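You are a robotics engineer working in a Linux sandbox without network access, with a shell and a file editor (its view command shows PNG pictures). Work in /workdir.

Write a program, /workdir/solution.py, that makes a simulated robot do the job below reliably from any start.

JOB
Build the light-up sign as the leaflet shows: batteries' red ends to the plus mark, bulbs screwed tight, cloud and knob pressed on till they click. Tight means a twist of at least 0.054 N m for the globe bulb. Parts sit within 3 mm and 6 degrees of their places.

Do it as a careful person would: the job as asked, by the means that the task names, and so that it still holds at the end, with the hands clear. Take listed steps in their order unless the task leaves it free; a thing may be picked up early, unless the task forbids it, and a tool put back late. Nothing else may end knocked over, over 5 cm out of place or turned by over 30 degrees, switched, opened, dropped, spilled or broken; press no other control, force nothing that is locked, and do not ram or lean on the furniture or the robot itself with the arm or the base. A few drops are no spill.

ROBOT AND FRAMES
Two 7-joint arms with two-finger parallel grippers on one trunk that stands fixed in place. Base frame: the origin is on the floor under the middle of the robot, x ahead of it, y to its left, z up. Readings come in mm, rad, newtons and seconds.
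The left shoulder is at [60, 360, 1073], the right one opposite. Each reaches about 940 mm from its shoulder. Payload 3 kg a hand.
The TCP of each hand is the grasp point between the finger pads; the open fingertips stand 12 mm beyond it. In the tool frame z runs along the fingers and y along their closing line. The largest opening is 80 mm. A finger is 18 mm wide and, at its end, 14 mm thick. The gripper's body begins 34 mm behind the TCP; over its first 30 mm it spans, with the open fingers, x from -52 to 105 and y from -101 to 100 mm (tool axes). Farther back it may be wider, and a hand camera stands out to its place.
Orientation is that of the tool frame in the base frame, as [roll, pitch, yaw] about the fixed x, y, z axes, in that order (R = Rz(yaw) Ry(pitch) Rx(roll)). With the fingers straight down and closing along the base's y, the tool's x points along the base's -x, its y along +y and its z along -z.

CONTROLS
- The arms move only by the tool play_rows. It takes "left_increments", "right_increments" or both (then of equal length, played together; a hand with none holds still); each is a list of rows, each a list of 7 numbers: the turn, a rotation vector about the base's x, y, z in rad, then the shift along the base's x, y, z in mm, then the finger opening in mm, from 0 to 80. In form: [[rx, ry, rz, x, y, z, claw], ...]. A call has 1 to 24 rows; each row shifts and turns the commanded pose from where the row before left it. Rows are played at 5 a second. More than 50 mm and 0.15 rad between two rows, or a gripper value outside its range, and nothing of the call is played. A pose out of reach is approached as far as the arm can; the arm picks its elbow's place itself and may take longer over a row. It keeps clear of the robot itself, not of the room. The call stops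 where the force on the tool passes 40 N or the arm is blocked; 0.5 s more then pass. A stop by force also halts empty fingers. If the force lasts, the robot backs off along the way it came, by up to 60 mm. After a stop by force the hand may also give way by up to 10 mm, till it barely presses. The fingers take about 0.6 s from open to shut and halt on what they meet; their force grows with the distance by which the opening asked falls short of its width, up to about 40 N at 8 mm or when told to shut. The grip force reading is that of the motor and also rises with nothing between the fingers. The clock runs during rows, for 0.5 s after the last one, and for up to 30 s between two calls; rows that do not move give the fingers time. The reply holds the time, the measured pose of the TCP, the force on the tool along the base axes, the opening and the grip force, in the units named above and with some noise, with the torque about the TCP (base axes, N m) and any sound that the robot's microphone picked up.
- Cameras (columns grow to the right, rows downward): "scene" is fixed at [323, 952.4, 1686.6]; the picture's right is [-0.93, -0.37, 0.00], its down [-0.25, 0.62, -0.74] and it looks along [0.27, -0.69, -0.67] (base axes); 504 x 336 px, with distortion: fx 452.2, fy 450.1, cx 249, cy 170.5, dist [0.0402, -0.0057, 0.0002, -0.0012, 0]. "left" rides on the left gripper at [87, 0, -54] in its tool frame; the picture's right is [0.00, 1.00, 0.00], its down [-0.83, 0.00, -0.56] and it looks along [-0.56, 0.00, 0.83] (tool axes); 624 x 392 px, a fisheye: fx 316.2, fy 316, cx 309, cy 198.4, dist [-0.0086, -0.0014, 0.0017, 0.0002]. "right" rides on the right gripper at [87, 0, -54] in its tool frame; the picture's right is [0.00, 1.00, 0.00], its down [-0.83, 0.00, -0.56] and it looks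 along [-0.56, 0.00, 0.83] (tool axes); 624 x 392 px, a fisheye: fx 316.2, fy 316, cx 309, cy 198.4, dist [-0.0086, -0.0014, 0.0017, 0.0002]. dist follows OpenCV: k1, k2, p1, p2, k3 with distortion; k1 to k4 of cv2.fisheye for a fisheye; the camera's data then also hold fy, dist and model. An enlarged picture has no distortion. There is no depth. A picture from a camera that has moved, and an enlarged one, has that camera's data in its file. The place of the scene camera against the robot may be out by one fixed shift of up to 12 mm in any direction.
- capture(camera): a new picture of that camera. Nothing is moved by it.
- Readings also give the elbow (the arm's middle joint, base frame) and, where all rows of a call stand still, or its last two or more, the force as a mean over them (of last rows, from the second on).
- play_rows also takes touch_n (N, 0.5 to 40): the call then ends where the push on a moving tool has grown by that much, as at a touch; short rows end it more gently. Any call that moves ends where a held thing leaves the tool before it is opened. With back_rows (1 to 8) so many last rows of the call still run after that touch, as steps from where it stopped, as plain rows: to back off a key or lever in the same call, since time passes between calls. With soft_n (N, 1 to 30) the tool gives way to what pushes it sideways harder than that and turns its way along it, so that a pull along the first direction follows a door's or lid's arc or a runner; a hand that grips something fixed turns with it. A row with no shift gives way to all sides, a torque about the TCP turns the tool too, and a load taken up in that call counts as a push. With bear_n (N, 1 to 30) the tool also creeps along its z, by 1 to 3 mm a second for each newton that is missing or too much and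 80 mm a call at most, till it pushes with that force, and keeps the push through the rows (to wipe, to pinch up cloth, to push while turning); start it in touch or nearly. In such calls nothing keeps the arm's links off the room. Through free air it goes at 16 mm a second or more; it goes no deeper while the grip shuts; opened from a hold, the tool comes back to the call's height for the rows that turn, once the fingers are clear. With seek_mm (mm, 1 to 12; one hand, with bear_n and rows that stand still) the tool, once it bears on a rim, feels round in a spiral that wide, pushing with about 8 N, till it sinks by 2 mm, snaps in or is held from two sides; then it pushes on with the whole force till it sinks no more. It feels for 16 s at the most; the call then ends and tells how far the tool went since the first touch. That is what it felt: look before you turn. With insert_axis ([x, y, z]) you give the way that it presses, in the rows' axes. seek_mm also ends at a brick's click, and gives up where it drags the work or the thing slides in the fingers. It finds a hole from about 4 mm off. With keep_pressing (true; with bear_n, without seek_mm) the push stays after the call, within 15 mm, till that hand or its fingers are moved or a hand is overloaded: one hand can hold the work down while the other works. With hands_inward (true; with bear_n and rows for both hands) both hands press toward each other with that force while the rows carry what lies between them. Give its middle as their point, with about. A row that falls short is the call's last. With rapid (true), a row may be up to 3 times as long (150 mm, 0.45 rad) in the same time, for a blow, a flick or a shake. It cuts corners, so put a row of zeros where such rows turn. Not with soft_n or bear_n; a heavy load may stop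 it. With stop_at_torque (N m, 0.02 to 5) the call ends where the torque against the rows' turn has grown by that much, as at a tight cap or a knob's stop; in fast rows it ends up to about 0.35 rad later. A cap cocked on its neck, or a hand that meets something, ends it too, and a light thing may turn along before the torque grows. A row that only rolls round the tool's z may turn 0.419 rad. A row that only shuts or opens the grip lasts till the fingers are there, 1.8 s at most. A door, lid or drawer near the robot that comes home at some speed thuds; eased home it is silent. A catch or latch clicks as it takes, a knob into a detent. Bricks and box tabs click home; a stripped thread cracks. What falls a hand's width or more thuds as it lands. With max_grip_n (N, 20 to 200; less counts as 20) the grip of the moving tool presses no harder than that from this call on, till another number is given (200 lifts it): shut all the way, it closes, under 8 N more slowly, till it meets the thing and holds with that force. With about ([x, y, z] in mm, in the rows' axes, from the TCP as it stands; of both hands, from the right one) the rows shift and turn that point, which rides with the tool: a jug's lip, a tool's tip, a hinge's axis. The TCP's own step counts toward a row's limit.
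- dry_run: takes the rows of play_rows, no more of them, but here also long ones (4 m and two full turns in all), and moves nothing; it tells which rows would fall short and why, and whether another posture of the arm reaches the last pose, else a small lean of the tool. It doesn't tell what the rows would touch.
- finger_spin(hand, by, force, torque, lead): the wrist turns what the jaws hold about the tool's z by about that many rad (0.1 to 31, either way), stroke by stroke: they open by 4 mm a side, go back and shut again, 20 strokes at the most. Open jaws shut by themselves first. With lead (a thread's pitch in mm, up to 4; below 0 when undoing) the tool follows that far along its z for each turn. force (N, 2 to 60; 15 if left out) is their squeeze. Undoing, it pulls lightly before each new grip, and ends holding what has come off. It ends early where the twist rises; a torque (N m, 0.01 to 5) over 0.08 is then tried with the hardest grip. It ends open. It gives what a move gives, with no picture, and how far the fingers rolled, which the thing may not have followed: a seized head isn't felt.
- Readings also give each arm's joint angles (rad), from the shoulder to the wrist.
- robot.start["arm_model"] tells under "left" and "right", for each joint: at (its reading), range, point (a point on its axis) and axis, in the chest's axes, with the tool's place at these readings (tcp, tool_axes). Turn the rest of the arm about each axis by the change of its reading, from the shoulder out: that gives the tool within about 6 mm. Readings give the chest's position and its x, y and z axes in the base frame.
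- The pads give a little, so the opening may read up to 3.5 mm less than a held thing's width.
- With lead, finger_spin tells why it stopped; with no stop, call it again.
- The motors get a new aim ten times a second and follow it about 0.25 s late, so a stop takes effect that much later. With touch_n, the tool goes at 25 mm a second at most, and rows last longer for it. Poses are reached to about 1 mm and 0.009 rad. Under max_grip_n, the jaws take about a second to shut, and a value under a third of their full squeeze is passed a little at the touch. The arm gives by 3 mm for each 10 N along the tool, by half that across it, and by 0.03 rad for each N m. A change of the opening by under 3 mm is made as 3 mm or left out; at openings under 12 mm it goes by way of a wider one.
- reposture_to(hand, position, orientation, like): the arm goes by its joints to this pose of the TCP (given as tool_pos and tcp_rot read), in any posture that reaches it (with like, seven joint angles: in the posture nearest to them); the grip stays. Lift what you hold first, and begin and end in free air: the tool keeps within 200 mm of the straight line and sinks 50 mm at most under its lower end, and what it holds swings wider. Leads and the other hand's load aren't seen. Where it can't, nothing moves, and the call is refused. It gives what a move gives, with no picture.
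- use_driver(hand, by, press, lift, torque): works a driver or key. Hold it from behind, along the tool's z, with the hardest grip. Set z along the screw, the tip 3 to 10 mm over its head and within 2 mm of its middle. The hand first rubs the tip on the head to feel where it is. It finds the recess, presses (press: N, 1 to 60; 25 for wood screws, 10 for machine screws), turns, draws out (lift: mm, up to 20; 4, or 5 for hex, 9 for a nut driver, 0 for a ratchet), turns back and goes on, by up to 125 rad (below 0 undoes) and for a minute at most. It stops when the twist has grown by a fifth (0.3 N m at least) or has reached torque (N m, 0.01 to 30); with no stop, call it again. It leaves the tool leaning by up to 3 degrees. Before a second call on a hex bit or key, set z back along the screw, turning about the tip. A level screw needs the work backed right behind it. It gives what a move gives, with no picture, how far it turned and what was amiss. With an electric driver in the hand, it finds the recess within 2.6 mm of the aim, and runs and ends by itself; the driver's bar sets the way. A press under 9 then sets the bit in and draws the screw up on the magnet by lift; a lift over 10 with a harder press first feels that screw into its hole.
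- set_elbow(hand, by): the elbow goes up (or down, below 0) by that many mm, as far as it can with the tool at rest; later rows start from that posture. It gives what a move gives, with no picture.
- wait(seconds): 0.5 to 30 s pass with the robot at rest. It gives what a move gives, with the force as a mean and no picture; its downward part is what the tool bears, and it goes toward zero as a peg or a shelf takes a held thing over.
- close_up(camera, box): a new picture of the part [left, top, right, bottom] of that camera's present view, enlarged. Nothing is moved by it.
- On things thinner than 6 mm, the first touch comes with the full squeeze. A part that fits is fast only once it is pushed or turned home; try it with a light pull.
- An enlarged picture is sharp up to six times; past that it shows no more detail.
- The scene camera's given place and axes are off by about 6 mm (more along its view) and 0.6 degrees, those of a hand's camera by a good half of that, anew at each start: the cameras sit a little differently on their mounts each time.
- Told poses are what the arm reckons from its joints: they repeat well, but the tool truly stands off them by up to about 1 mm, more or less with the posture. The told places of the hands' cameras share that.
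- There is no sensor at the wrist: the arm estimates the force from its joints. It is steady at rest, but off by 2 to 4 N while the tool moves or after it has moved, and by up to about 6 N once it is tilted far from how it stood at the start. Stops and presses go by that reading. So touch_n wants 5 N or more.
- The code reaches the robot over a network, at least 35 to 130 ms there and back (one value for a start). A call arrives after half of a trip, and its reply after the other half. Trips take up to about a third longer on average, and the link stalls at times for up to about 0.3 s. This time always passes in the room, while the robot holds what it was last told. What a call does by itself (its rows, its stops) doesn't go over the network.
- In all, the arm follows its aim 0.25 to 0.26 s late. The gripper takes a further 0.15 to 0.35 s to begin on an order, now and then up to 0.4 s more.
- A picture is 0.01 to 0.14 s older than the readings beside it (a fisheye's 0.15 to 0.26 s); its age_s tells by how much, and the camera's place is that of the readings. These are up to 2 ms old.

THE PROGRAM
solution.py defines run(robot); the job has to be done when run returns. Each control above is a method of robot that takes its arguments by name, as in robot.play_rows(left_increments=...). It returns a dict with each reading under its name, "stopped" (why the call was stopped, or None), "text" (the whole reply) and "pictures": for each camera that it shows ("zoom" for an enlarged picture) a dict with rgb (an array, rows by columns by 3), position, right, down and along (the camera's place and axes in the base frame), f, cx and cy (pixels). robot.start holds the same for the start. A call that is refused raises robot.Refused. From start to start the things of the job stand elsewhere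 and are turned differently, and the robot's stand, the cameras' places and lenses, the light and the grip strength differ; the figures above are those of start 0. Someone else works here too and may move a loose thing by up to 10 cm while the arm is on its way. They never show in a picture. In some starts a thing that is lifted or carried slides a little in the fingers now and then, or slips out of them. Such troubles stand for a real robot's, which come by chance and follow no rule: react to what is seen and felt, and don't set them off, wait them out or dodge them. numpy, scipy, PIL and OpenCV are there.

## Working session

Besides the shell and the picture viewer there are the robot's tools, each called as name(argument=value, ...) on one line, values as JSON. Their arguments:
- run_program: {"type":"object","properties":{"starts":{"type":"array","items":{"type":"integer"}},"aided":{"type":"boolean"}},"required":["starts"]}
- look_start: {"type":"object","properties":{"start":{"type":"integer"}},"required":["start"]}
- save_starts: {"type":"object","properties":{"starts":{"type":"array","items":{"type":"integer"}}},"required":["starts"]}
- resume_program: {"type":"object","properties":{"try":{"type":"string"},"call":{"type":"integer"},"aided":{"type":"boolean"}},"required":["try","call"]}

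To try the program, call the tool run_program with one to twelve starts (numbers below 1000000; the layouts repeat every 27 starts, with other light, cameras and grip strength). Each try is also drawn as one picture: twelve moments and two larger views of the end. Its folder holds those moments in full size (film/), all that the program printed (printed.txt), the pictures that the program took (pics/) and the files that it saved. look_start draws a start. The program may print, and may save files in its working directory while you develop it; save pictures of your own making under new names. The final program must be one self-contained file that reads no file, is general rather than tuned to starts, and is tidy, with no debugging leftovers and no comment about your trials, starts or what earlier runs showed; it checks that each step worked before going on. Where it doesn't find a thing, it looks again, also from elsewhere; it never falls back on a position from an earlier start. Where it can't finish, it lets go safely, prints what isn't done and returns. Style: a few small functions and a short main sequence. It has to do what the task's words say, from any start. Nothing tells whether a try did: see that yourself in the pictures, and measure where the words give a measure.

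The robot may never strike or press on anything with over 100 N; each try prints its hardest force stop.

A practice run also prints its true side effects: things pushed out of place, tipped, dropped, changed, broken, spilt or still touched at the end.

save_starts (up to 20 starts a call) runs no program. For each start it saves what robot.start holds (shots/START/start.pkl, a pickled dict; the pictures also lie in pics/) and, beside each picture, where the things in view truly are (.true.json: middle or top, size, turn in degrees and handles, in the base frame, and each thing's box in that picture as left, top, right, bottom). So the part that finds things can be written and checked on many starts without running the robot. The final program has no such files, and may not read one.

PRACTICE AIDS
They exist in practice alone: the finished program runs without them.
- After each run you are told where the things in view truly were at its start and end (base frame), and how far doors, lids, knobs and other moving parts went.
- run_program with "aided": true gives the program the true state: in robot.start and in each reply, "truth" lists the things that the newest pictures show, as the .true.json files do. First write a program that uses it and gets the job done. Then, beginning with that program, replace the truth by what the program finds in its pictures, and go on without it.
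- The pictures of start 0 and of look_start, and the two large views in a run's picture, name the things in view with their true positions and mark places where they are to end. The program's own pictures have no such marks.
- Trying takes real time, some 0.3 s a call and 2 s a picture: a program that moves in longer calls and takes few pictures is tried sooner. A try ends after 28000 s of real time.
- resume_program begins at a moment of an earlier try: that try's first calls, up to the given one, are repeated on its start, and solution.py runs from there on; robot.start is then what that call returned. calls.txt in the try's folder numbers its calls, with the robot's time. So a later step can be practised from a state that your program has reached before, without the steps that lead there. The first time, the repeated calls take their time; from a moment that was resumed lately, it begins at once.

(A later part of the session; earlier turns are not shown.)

View /workdir/pics/m_scene.png

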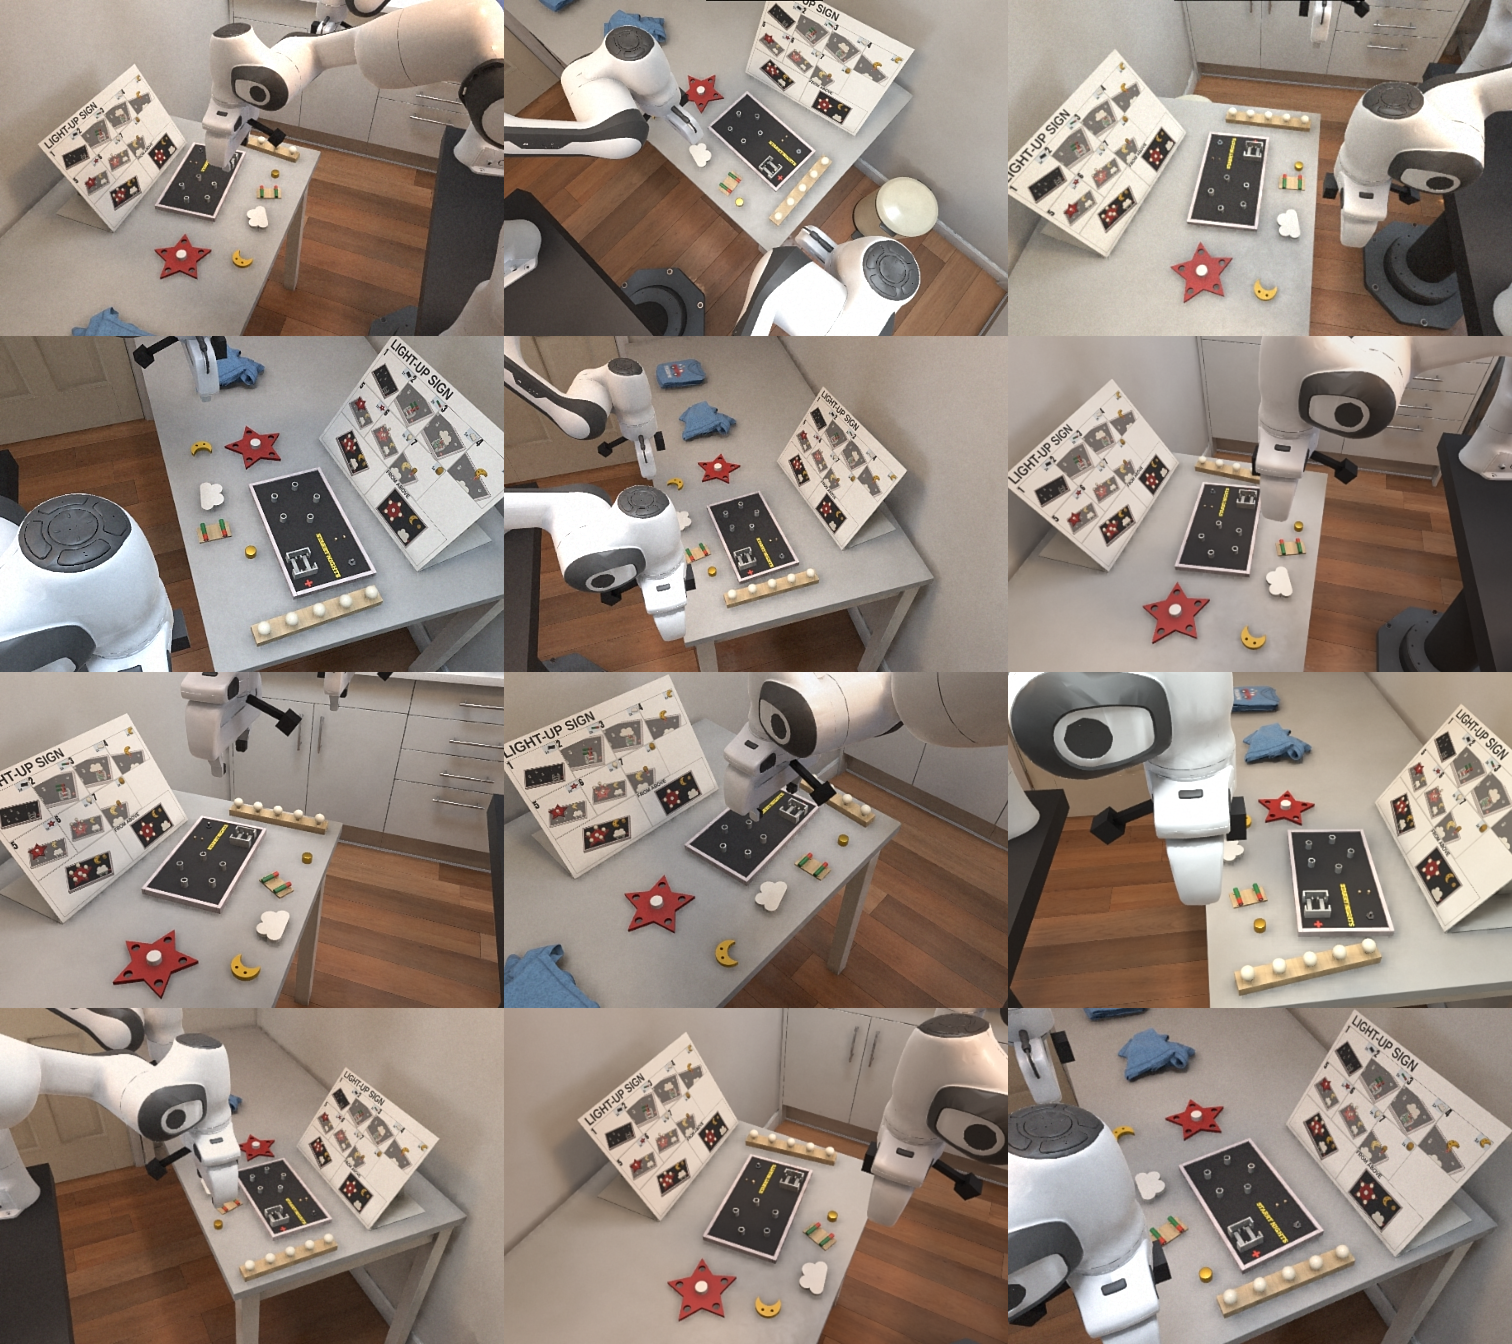

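View /workdir/pics/m_left.png

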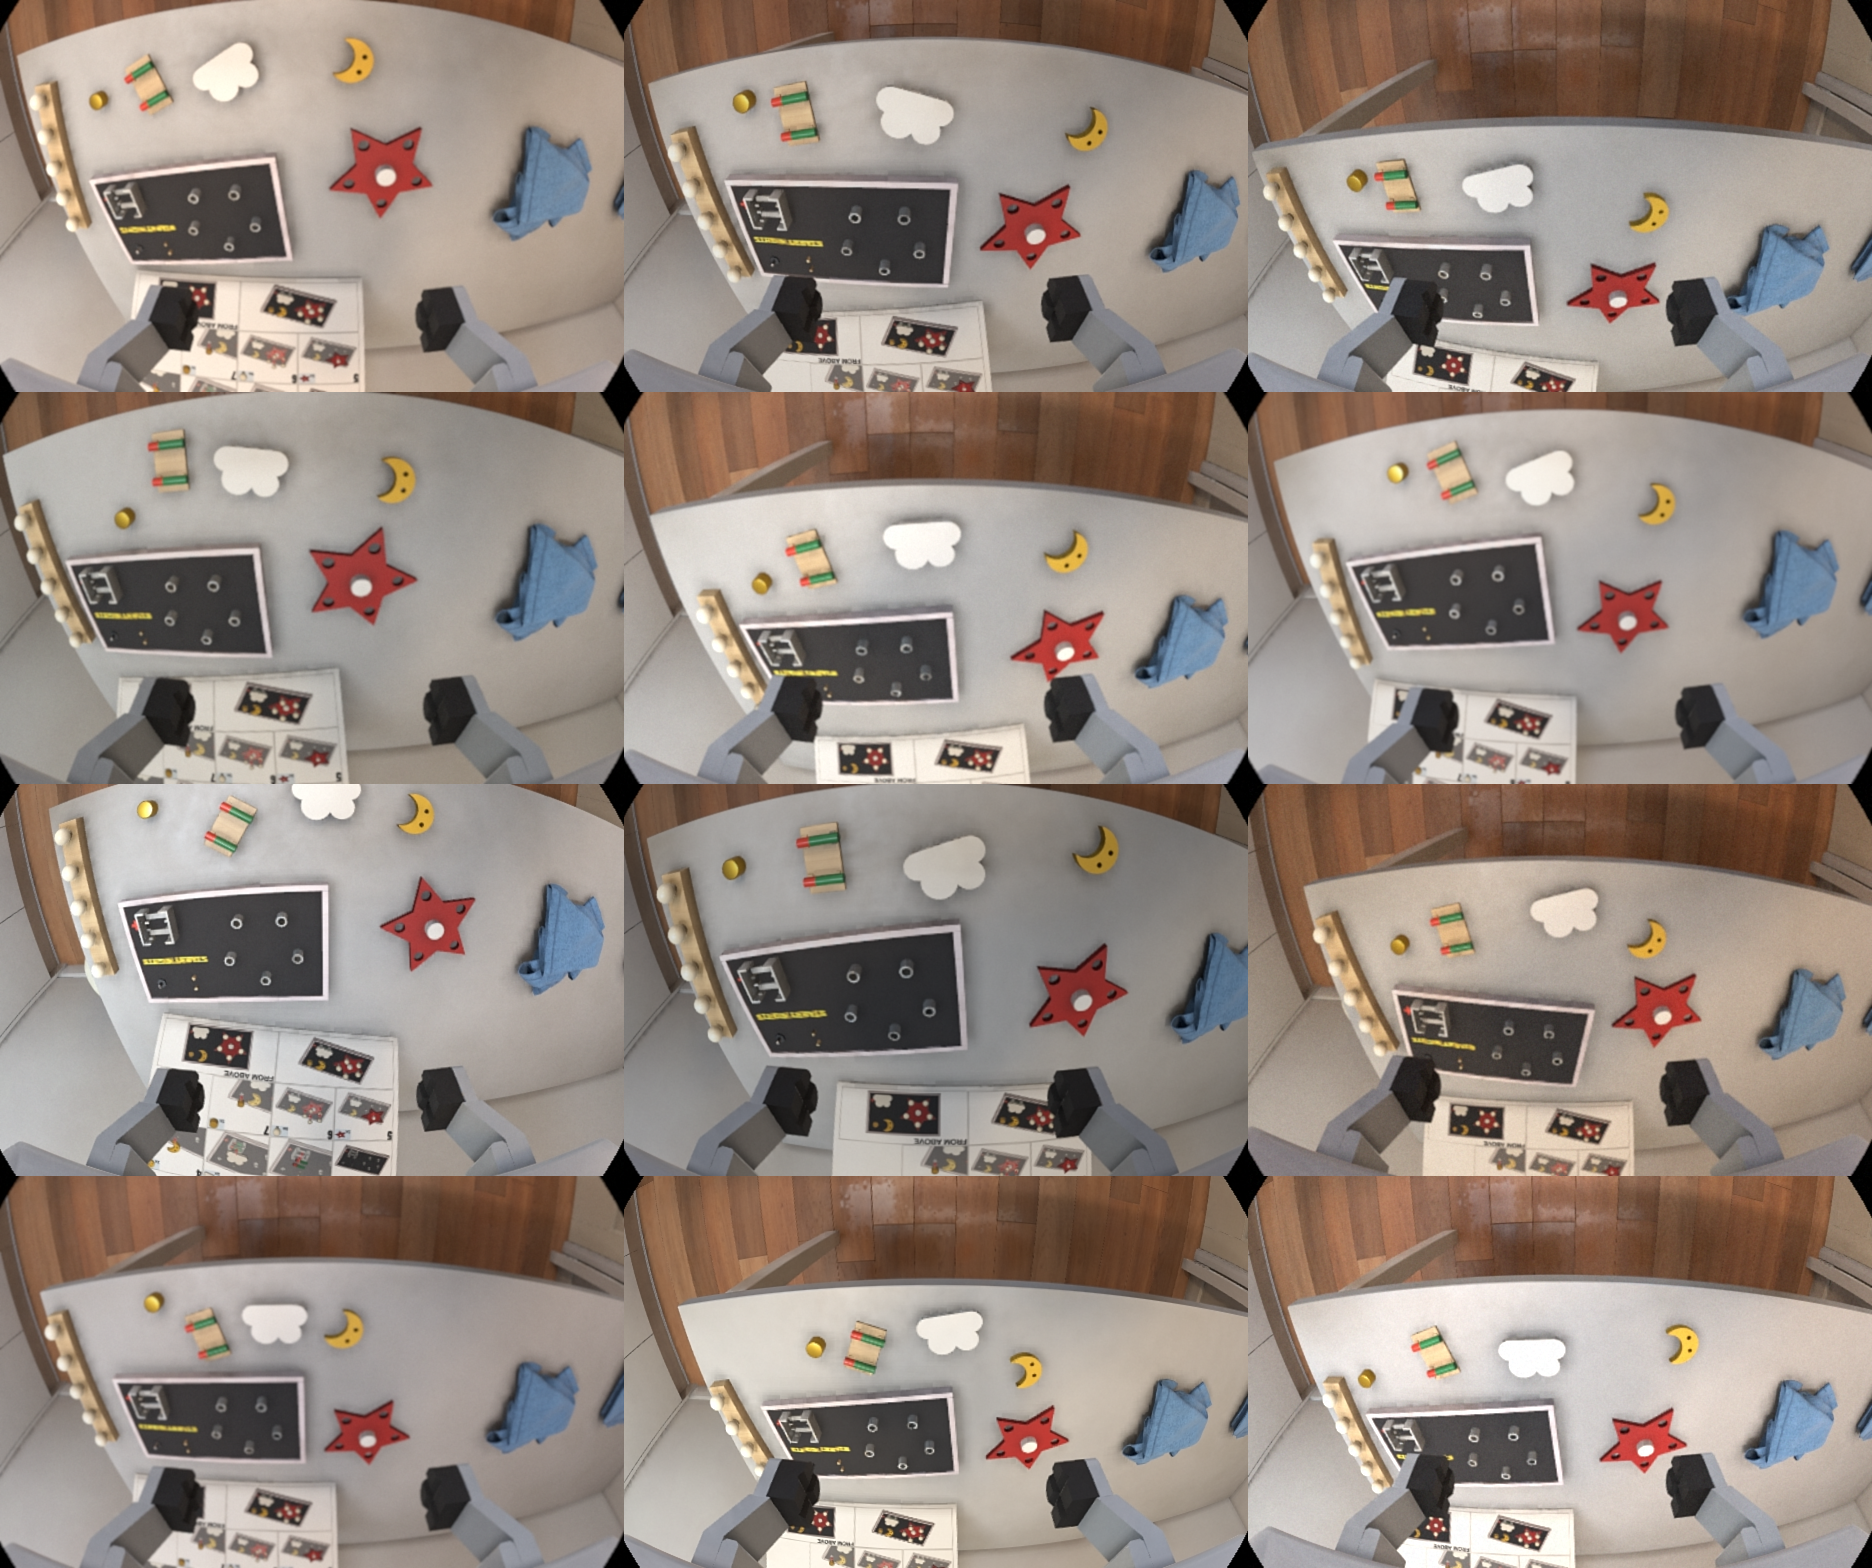

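```bash
cd /workdir; cat > lib0.py <<'E'
import numpy as np, cv2, pickle, json
from scipy.spatial.transform import Rotation as Rot
DOWN = np.diag([-1.0, 1.0, -1.0])
def rz(d): return Rot.from_euler('z', d, degrees=True).as_matrix()
def ry(d): return Rot.from_euler('y', d, degrees=True).as_matrix()
def rx(d): return Rot.from_euler('x', d, degrees=True).as_matrix()
class Arm:
    def __init__(s, robot, side):
        s.r, s.side = robot, side
        s.take(robot.start); s.claw = float(np.clip(s.opening,0,80))
    def take(s, rep):
        s.rep = rep
        s.pos = np.array(rep[s.side + '_tool_pos'], float)
        s.R = Rot.from_euler('xyz', rep[s.side + '_tcp_rot']).as_matrix()
        s.opening = rep[s.side + '_opening']; s.force=np.array(rep[s.side+'_force'])
        return rep
    def play(s, rows, **kw):
        return s.take(s.r.play_rows(**{s.side + '_increments': [[float(v) for v in r] for r in rows]}, **kw))
    def go(s, pos, R=None, claw=None, step=45, **kw):
        if claw is not None: s.claw = claw
        d = np.array(pos, float) - s.pos
        w = Rot.from_matrix(R @ s.R.T).as_rotvec() if R is not None else np.zeros(3)
        n = int(max(1, np.ceil(np.linalg.norm(d) / step), np.ceil(np.linalg.norm(w) / 0.14)))
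        rows = [[*(w / n), *(d / n), s.claw]] * n
        for i in range(0, n, 24):
            rep = s.play(rows[i:i + 24], **kw)
            if rep['stopped']: print('STOP', rep['stopped']); break
        return rep
def save(name, pic):
    cv2.imwrite(name + '.png', pic['rgb'][:, :, ::-1])
    pickle.dump(pic, open(name + '.pkl', 'wb'))
E
cat lib0.py > solution.py; cat >> solution.py <<'E'
def run(robot):
    L = Arm(robot, 'left')
    print(robot.start.get('truth'))
    rep = L.go([800, 110, 1080], ry(-25) @ DOWN)
    print(rep['text']); print(rep.keys(), rep['pictures'].keys())
    rep = robot.capture(camera='left'); save('a_full', rep['pictures']['left']); print(rep['text'])
    k = 0
    for y0 in (40, 130, 220):
        for x0 in (100, 230, 360):
            rep = robot.close_up(camera='left', box=[x0, y0, x0 + 170, y0 + 120]); save('a_z%d' % k, rep['pictures']['zoom']); k += 1
    print(rep['text']); print({k: v for k, v in rep['pictures']['zoom'].items() if k != 'rgb'}, rep['pictures']['zoom']['rgb'].shape)
E
```

```text
(no output)
```

run_program(starts=[6], aided=true)

```text
start 6: the program ran to its end; ended at 2 s after 11 calls; force stops 0; side effects: none; picture: runs/002_start6/film.png
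truly, at the start (base frame, mm): sign board middle [786.0, 71.0, 757.0], turned -89.0 degrees; large star middle [761.0, 368.0, 751.0], turned -106.0 degrees; crescent moon middle [599.0, 329.0, 745.0], turned -107.0 degrees; globe bulb middle [582.0, -146.0, 767.0], turned -90.0 degrees; globe bulb middle [637.0, -146.0, 767.0], turned -90.0 degrees; globe bulb middle [692.0, -146.0, 767.0], turned -90.0 degrees; globe bulb middle [747.0, -146.0, 767.0], turned -90.0 degrees; globe bulb middle [802.0, -147.0, 767.0], turned -90.0 degrees; small battery middle [598.0, 108.0, 751.0], turned -122.0 degrees; small battery middle [633.0, 85.0, 751.0], turned -122.0 degrees; cloud cover middle [585.0, 216.0, 747.0], turned -90.0 degrees; dimmer knob middle [576.0, -11.0, 748.0], turned -101.0 degrees; bulb holder middle [692.0, -146.0, 749.0], turned -90.0 degrees; battery rest middle [616.0, 97.0, 744.0], turned -122.0 degrees; leaflet middle [1036.0, 130.0, 873.0], turned -98.0 degrees
truly, at the end (base frame, mm): sign board middle [786.0, 71.0, 757.0], turned -89.0 degrees; large star middle [761.0, 368.0, 751.0], turned -106.0 degrees; crescent moon middle [599.0, 329.0, 745.0], turned -107.0 degrees; globe bulb middle [582.0, -146.0, 767.0], turned -90.0 degrees; globe bulb middle [637.0, -146.0, 767.0], turned -90.0 degrees; globe bulb middle [692.0, -146.0, 767.0], turned -90.0 degrees; globe bulb middle [747.0, -146.0, 767.0], turned -90.0 degrees; globe bulb middle [802.0, -147.0, 767.0], turned -90.0 degrees; small battery middle [598.0, 108.0, 751.0], turned -122.0 degrees; small battery middle [633.0, 85.0, 751.0], turned -122.0 degrees; cloud cover middle [585.0, 216.0, 747.0], turned -90.0 degrees; dimmer knob middle [576.0, -11.0, 748.0], turned -101.0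 degrees; bulb holder middle [692.0, -146.0, 749.0], turned -90.0 degrees; leaflet middle [1036.0, 130.0, 873.0], turned -98.0 degrees; battery rest middle [616.0, 97.0, 744.0], turned -122.0 degrees
', 'centre': [598.0, 108.0, 751.0], 'size': [44.0, 10.0, 11.0], 'yaw': -122.0, 'tilt': 0, 'foot_top_z': [745.0, 756.0]}, {'name': 'small battery', 'centre': [633.0, 85.0, 751.0], 'size': [44.0, 10.0, 11.0], 'yaw': -122.0, 'tilt': 0, 'foot_top_z': [745.0, 756.0]}, {'name': 'cloud cover', 'centre': [585.0, 216.0, 747.0], 'size': [80.0, 53.0, 14.0], 'yaw': -90.0, 'tilt': 0, 'foot_top_z': [740.0, 754.0]}, {'name': 'dimmer knob', 'centre': [576.0, -11.0, 748.0], 'size': [24.0, 24.0, 17.0], 'yaw': -101.0, 'tilt': 0, 'foot_top_z': [740.0, 757.0]}, {'name': 'bulb holder', 'centre': [692.0, -146.0, 749.0], 'size': [36.0, 260.0, 19.0], 'yaw': -90.0, 'tilt': 0, 'foot_top_z': [740.0, 759.0]}, {'name': 'battery rest', 'centre': [616.0, 97.0, 744.0], 'size': [40.0, 72.0, 8.0], 'yaw': -122.0, 'tilt': 0, 'foot_top_z': [740.0, 747.0]}, {'name': 'leaflet', 'centre': [1036.0, 130.0, 873.0], 'size': [420.0, 193.0, 265.0], 'yaw': -98.0, 'tilt': 0, 'foot_top_z': [740.0, 1005.0]}]
time: 1.4
left_tool_pos: [799.8, 110.5, 1080.3]
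left_tcp_rot: [3.141, 0.428, -3.136]
left_force: [1.0, 1.2, 0.4]
left_ft_torque: [-0.15, 0.23, -0.29]
left_opening: 80.0
left_gripper_force: 0.1
left_joint angles: [0.309, 0.538, 0.051, 1.415, -0.239, 0.799, 0.485]
left_elbow: [280.0, 285.1, 1302.0]
right_tool_pos: [583.9, -240.0, 1048.4]
right_tcp_rot: [3.141, 0.002, 3.14]
right_force: [0.5, 3.1, 1.0]
right_ft_torque: [-0.35, -0.03, -0.03]
right_opening: 80.0
right_gripper_force: 0.0
right_joint angles: [0.148, -0.007, 0.077, 2.138, 0.0, 1.009, 0.225]
right_elbow: [138.1, -342.1, 1390.0]
left joints allow a turn about the tool's z of: [4.363, -2.094]
chest position: [-0.2, 0.1, 1073.1]
chest axes: [[1.0, -0.0001, 0.0001], [0.0001, 1.0, -0.0001], [-0.0001, 0.0001, 1.0]]
dict_keys(['stopped', 'text', 'time', 'left_tool_pos', 'left_tcp_rot', 'left_force', 'left_ft_torque', 'left_opening', 'left_gripper_force', 'left_joint angles', 'left_elbow', 'right_tool_pos', 'right_tcp_rot', 'right_force', 'right_ft_torque', 'right_opening', 'right_gripper_force', 'right_joint angles', 'right_elbow', "left joints allow a turn about the tool's z of", 'chest position', 'chest axes', 'truth', 'pictures']) dict_keys([])
taken
2.57 times; it has an f, cx and cy of its own
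{'position': array([ 699.1,  108.6, 1093.8]), 'right': array([-2.1e-03,  1.0e+00,  7.0e-04]), 'down': array([5.156e-01, 5.000e-04, 8.568e-01]), 'along': array([ 0.8568,  0.0021, -0.5156]), 'f': 813.5, 'cx': -132.8, 'cy': 41.1, 'age_s': 0.238} (624, 624, 3)
```

```bash
cd /workdir; ls -R runs/002_start6; cat runs/002_start6/calls.txt
```

```text
runs/002_start6:
a_full.pkl
a_full.png
a_z0.pkl
a_z0.png
a_z1.pkl
a_z1.png
a_z2.pkl
a_z2.png
a_z3.pkl
a_z3.png
a_z4.pkl
a_z4.png
a_z5.pkl
a_z5.png
a_z6.pkl
a_z6.png
a_z7.pkl
a_z7.png
a_z8.pkl
a_z8.png
calls.txt
film
film.png
pics
printed.txt
solution.py

runs/002_start6/film:
00_0s.png
01_0s.png
02_0s.png
03_0s.png
04_0s.png
05_0s.png
06_2s.png
07_2s.png
08_2s.png
09_2s.png
10_2s.png
11_2s.png

runs/002_start6/pics:
000_left.json
000_left.png
000_right.json
000_right.png
000_scene.json
000_scene.png
002_left.json
002_left.png
003_zoom.json
003_zoom.png
004_zoom.json
004_zoom.png
005_zoom.json
005_zoom.png
006_zoom.json
006_zoom.png
007_zoom.json
007_zoom.png
008_zoom.json
008_zoom.png
009_zoom.json
009_zoom.png
010_zoom.json
010_zoom.png
011_zoom.json
011_zoom.png
1 1.4 s play_rows
2 1.5 s capture
3 1.6 s close_up
4 1.7 s close_up
5 1.8 s close_up
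6 1.9 s close_up
7 2.0 s close_up
8 2.1 s close_up
9 2.2 s close_up
10 2.3 s close_up
11 2.4 s close_up
```

View /workdir/runs/002_start6/film.png

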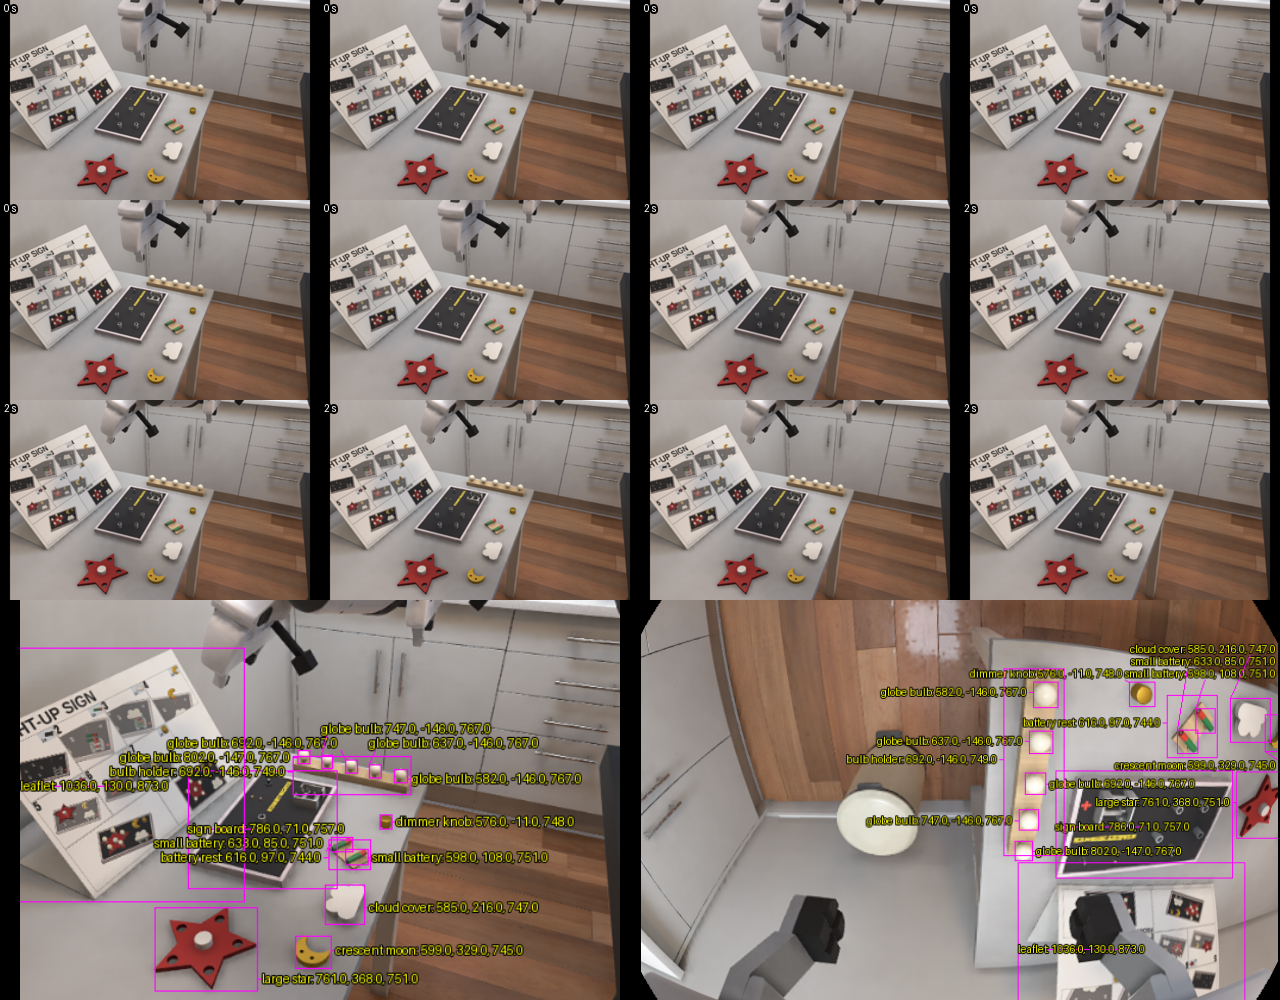

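```bash
cd /workdir; python3 -c "
import cv2,numpy as np
d='runs/002_start6/'
a=cv2.imread(d+'a_full.png'); cv2.imwrite('pics/v1.png',cv2.resize(a[::-1,::-1],None,fx=2,fy=2,interpolation=cv2.INTER_CUBIC))
ims=[cv2.imread(d+'a_z%d.png'%k) for k in range(9)]
print([i.shape for i in ims])
m=np.vstack([np.hstack(ims[i*3:i*3+3]) for i in range(3)])
cv2.imwrite('pics/v2.png',m[::-1,::-1])
"
```

```text
[(624, 624, 3), (624, 624, 3), (624, 624, 3), (624, 624, 3), (624, 624, 3), (624, 624, 3), (624, 624, 3), (624, 624, 3), (624, 624, 3)]
```

View /workdir/pics/v1.png

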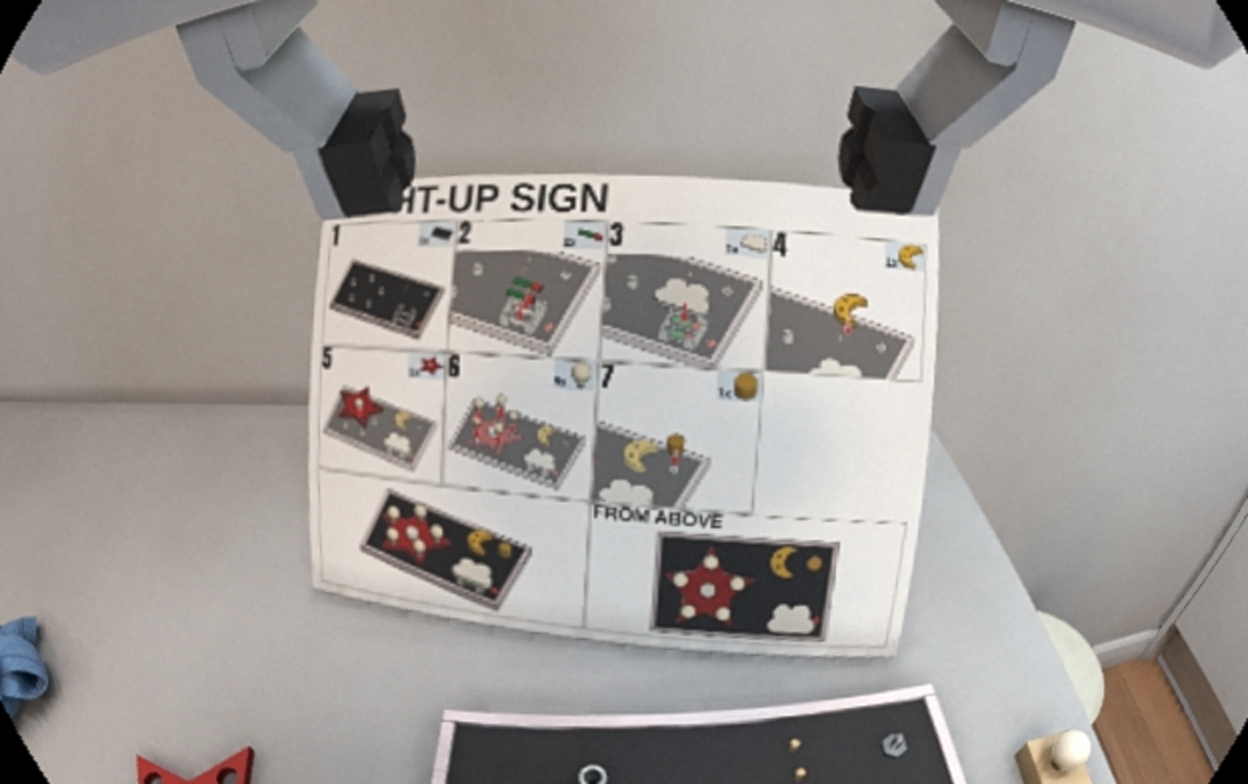

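View /workdir/pics/v2.png

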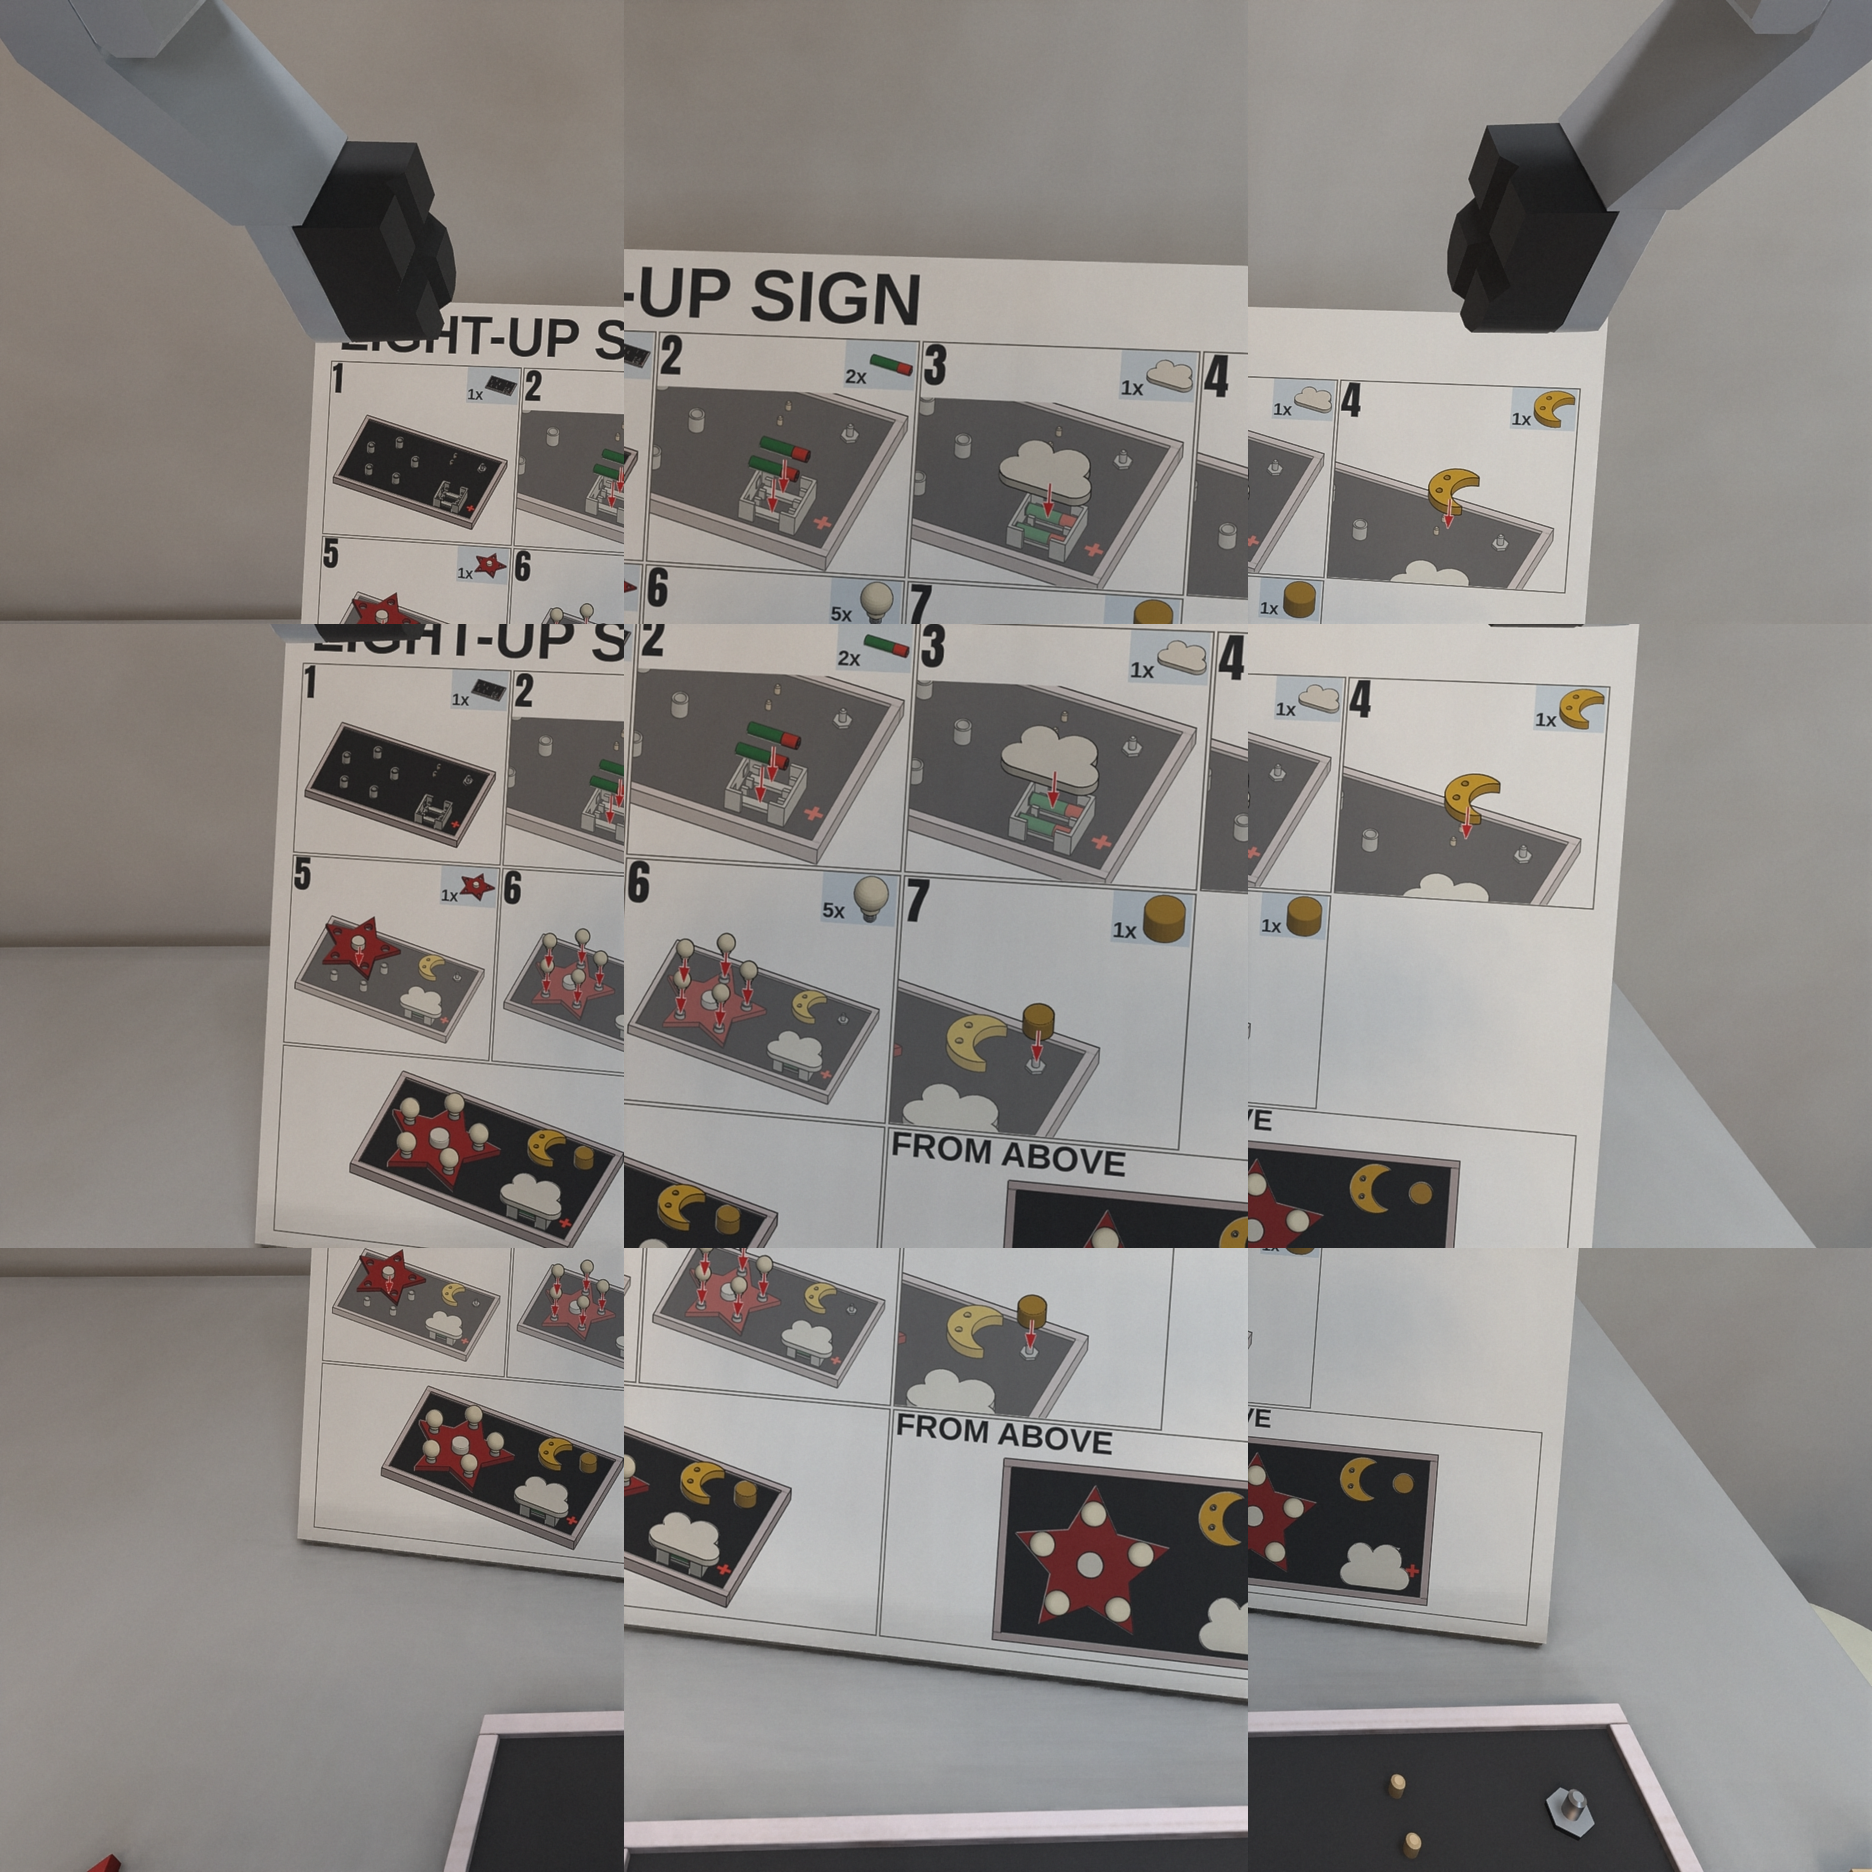

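```bash
cd /workdir; cat >> lib0.py <<'E'
CAM_P = np.array([87.0, 0, -54]); 
def project_fish(pic, P):
    d = np.atleast_2d(P) - pic['position']
    x, y, z = d @ pic['right'], d @ pic['down'], d @ pic['along']
    r = np.hypot(x, y); th = np.arctan2(r, z); k = pic['dist']
    td = th * (1 + k[0]*th**2 + k[1]*th**4 + k[2]*th**6 + k[3]*th**8)
    s = td / np.maximum(r, 1e-9)
    return np.c_[pic['cx'] + pic['f'] * x * s, pic['cy'] + pic['fy'] * y * s]
def cam_now(arm, ref):
    # ref: (pic, pos, R) at start
    pic, p0, R0 = ref
    M = arm.R @ R0.T
    c = dict(pic); c['position'] = arm.pos + M @ (pic['position'] - p0)
    for k in ('right', 'down', 'along'): c[k] = M @ pic[k]
    return c
def zoom(arm, P, size, name):
    c = cam_now(arm, arm.ref)
    u, v = project_fish(c, P)[0]
    h = max(20, 0.5 * size * c['f'] / np.linalg.norm(np.array(P) - c['position']))
    box = [max(0,u - h), max(0,v - h), min(623,u + h), min(391,v + h)]
    rep = arm.r.close_up(camera=arm.side, box=[int(b) for b in box])
    pic = rep['pictures']['zoom']; pic['tool'] = (arm.pos.copy(), arm.R.copy()); pic['truth'] = rep.get('truth')
    print(name, box, rep['text'])
    save(name, pic); return pic
def mk(robot, side):
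    a = Arm(robot, side); a.ref = (robot.start['pictures'][side], a.pos.copy(), a.R.copy()); return a
def aim(arm, P, yaw, pitch, dist, back=0):
    R = rz(yaw) @ ry(pitch) @ DOWN
    al = R @ np.array([-0.563, 0, 0.826])
    campos = np.array(P) - dist * al
    return arm.go(campos - R @ CAM_P, R)
E
cat lib0.py > solution.py; cat >> solution.py <<'E'
def run(robot):
    L = mk(robot, 'left')
    T = {t['name']: t for t in robot.start['truth']}
    b = np.array(T['sign board']['centre']); Rb = rz(T['sign board']['yaw'])
    def B(x, y, z): return np.r_[(b + Rb @ [x, y, 0])[:2], z]
    L.go([800, 110, 1080], ry(-25) @ DOWN)
    zoom(L, [1000, 40, 790], 110, 'l_above')
    zoom(L, [1060, 160, 920], 90, 'l_2')
    zoom(L, [1050, 70, 920], 90, 'l_3')
    aim(L, B(0, 0, 752), 0, 30, 330)
    zoom(L, B(0, 0, 752), 330, 'b_all')
    for nm, P, sz in (('bat', B(85, -50, 760), 100), ('peg', B(85, 50, 752), 110), ('soc', B(-60, 0, 755), 150)):
        aim(L, P, 0, 30, 220); zoom(L, P, sz, nm + '_top')
        aim(L, P, 0, 0, 200); zoom(L, P, sz, nm + '_0')
        aim(L, P, -80, 0, 200); zoom(L, P, sz, nm + '_m80')
    for nm, sz in (('large star', 170), ('crescent moon', 75), ('cloud cover', 100), ('battery rest', 100), ('dimmer knob', 50), ('bulb holder', 100)):
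        P = np.array(T[nm]['centre'])
        aim(L, P, 0, 30, 240); zoom(L, P, sz, nm.split()[1] + '_top')
        aim(L, P, 0, -25, 220); zoom(L, P, sz, nm.split()[1] + '_side')
E
```

```text
(no output)
```

run_program(starts=[6], aided=true)

```text
start 6: the program ran to its end; ended at 48 s after 48 calls; force stops 0; side effects: none; picture: runs/003_start6/film.png
truly, at the start (base frame, mm): sign board middle [786.0, 71.0, 757.0], turned -89.0 degrees; large star middle [761.0, 368.0, 751.0], turned -106.0 degrees; crescent moon middle [599.0, 329.0, 745.0], turned -107.0 degrees; globe bulb middle [582.0, -146.0, 767.0], turned -90.0 degrees; globe bulb middle [637.0, -146.0, 767.0], turned -90.0 degrees; globe bulb middle [692.0, -146.0, 767.0], turned -90.0 degrees; globe bulb middle [747.0, -146.0, 767.0], turned -90.0 degrees; globe bulb middle [802.0, -147.0, 767.0], turned -90.0 degrees; small battery middle [598.0, 108.0, 751.0], turned -122.0 degrees; small battery middle [633.0, 85.0, 751.0], turned -122.0 degrees; cloud cover middle [585.0, 216.0, 747.0], turned -90.0 degrees; dimmer knob middle [576.0, -11.0, 748.0], turned -101.0 degrees; bulb holder middle [692.0, -146.0, 749.0], turned -90.0 degrees; battery rest middle [616.0, 97.0, 744.0], turned -122.0 degrees; leaflet middle [1036.0, 130.0, 873.0], turned -98.0 degrees
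truly, at the end (base frame, mm): sign board middle [786.0, 71.0, 757.0], turned -89.0 degrees; large star middle [761.0, 368.0, 751.0], turned -106.0 degrees; crescent moon middle [599.0, 329.0, 745.0], turned -107.0 degrees; globe bulb middle [582.0, -146.0, 767.0], turned -90.0 degrees; globe bulb middle [637.0, -146.0, 767.0], turned -90.0 degrees; globe bulb middle [692.0, -146.0, 767.0], turned -90.0 degrees; globe bulb middle [747.0, -146.0, 767.0], turned -90.0 degrees; globe bulb middle [802.0, -147.0, 767.0], turned -90.0 degrees; small battery middle [598.0, 108.0, 751.0], turned -122.0 degrees; small battery middle [633.0, 85.0, 751.0], turned -122.0 degrees; cloud cover middle [585.0, 216.0, 747.0], turned -90.0 degrees; dimmer knob middle [576.0, -11.0, 748.0], turned -101.0 degrees; bulb holder middle [692.0, -146.0, 749.0], turned -90.0 degrees; battery rest middle [616.0, 97.0, 744.0], turned -122.0 degrees
6815172941), np.float64(428.37383300916053), np.float64(315.8450839340106)] 2.37 times; it has an f, cx and cy of its own
soc_m80 [np.float64(192.2911711899667), np.float64(80.45908257953535), np.float64(429.19027807855684), np.float64(317.3581894681255)] 2.37 times; it has an f, cx and cy of its own
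star_top [np.float64(285.67661827774316), np.float64(8.524127748687619), np.float64(527.0832358544053), np.float64(249.9307453253497)] 1.83 times; it has an f, cx and cy of its own
star_side [np.float64(188.11422407674155), np.float64(75.95560840346378), np.float64(431.84944095362863), np.float64(319.6908252803509)] 2.29 times; it has an f, cx and cy of its own
moon_top [np.float64(261.71347331957645), np.float64(148.28859011853578), np.float64(360.5664814153324), np.float64(247.14159821429175)] 6.20 times; it has an f, cx and cy of its own
moon_side [np.float64(257.85409706235595), np.float64(143.95598775850067), np.float64(365.55059433234254), np.float64(251.65248502848726)] 5.66 times; it has an f, cx and cy of its own
cover_top [np.float64(244.19066188300502), np.float64(131.06094610556173), np.float64(375.68931777839026), np.float64(262.55960200094694)] 4.62 times; it has an f, cx and cy of its own
cover_side [np.float64(239.85732619173794), np.float64(128.39133801297245), np.float64(382.9745666615398), np.float64(271.5085784827743)] 4.20 times; it has an f, cx and cy of its own
rest_top [np.float64(243.58492123258793), np.float64(130.77797953075057), np.float64(375.54663217720145), np.float64(262.7396904753641)] 4.58 times; it has an f, cx and cy of its own
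rest_side [np.float64(237.86942314256567), np.float64(124.88389818396865), np.float64(381.728854642927), np.float64(268.74332968433)] 4.18 times; it has an f, cx and cy of its own
knob_top [np.float64(277.3490382376485), np.float64(166.1763707021985), np.float64(343.0699665391465), np.float64(231.89729900369653)] 7.36 times; it has an f, cx and cy of its own
knob_side [np.float64(275.54250333886773), np.float64(160.2794458376452), np.float64(347.7571025977105), np.float64(232.49404509648798)] 7.36 times; it has an f, cx and cy of its own
holder_top [np.float64(188.13094868077036), np.float64(176.50014883250253), np.float64(319.5601341700988), np.float64(307.929334321831)] 4.34 times; it has an f, cx and cy of its own
holder_side [np.float64(200.24422738472163), np.float64(159.27963421319689), np.float64(336.88801009444785), np.float64(295.92341692292314)] 4.28 times; it has an f, cx and cy of its own
```

```bash
cd /workdir; cat > mont.py <<'E'
import sys,cv2,numpy as np
def mont(files,out,cols=3,sz=624,flip=False,gain=1.0):
    ims=[]
    for f in files:
        a=cv2.imread(f)
        if a is None: a=np.zeros((sz,sz,3),np.uint8)
        if flip: a=a[::-1,::-1]
        s=sz/max(a.shape[:2]); a=cv2.resize(a,None,fx=s,fy=s,interpolation=cv2.INTER_AREA)
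        if gain!=1: a=(255*(a/255.)**(1/gain)).astype(np.uint8)
        b=np.zeros((sz,sz,3),np.uint8); b[:a.shape[0],:a.shape[1]]=a[:sz,:sz]
        cv2.putText(b,f.split('/')[-1][:-4],(4,16),0,0.5,(0,255,255),1)
        ims.append(b)
    while len(ims)%cols: ims.append(np.zeros_like(ims[0]))
    cv2.imwrite(out,np.vstack([np.hstack(ims[i:i+cols]) for i in range(0,len(ims),cols)]))
if __name__=='__main__':
    import argparse
    p=argparse.ArgumentParser(); p.add_argument('out'); p.add_argument('files',nargs='+'); p.add_argument('-c',type=int,default=3); p.add_argument('-s',type=int,default=624); p.add_argument('-f',action='store_true'); p.add_argument('-g',type=float,default=1.0)
    a=p.parse_args(); mont(a.files,a.out,a.c,a.s,a.f,a.g)
E
d=runs/003_start6; python3 mont.py pics/v1.png $d/{bat,peg,soc}_{top,0,m80}.png -f -g 1.3; python3 mont.py pics/v2.png $d/{star,moon,cover,rest}_{top,side}.png $d/knob_side.png -f;  python3 mont.py pics/v3.png $d/{l_above,l_2,l_3,b_all,holder_top,holder_side}.png -f
```

```text
(no output)
```

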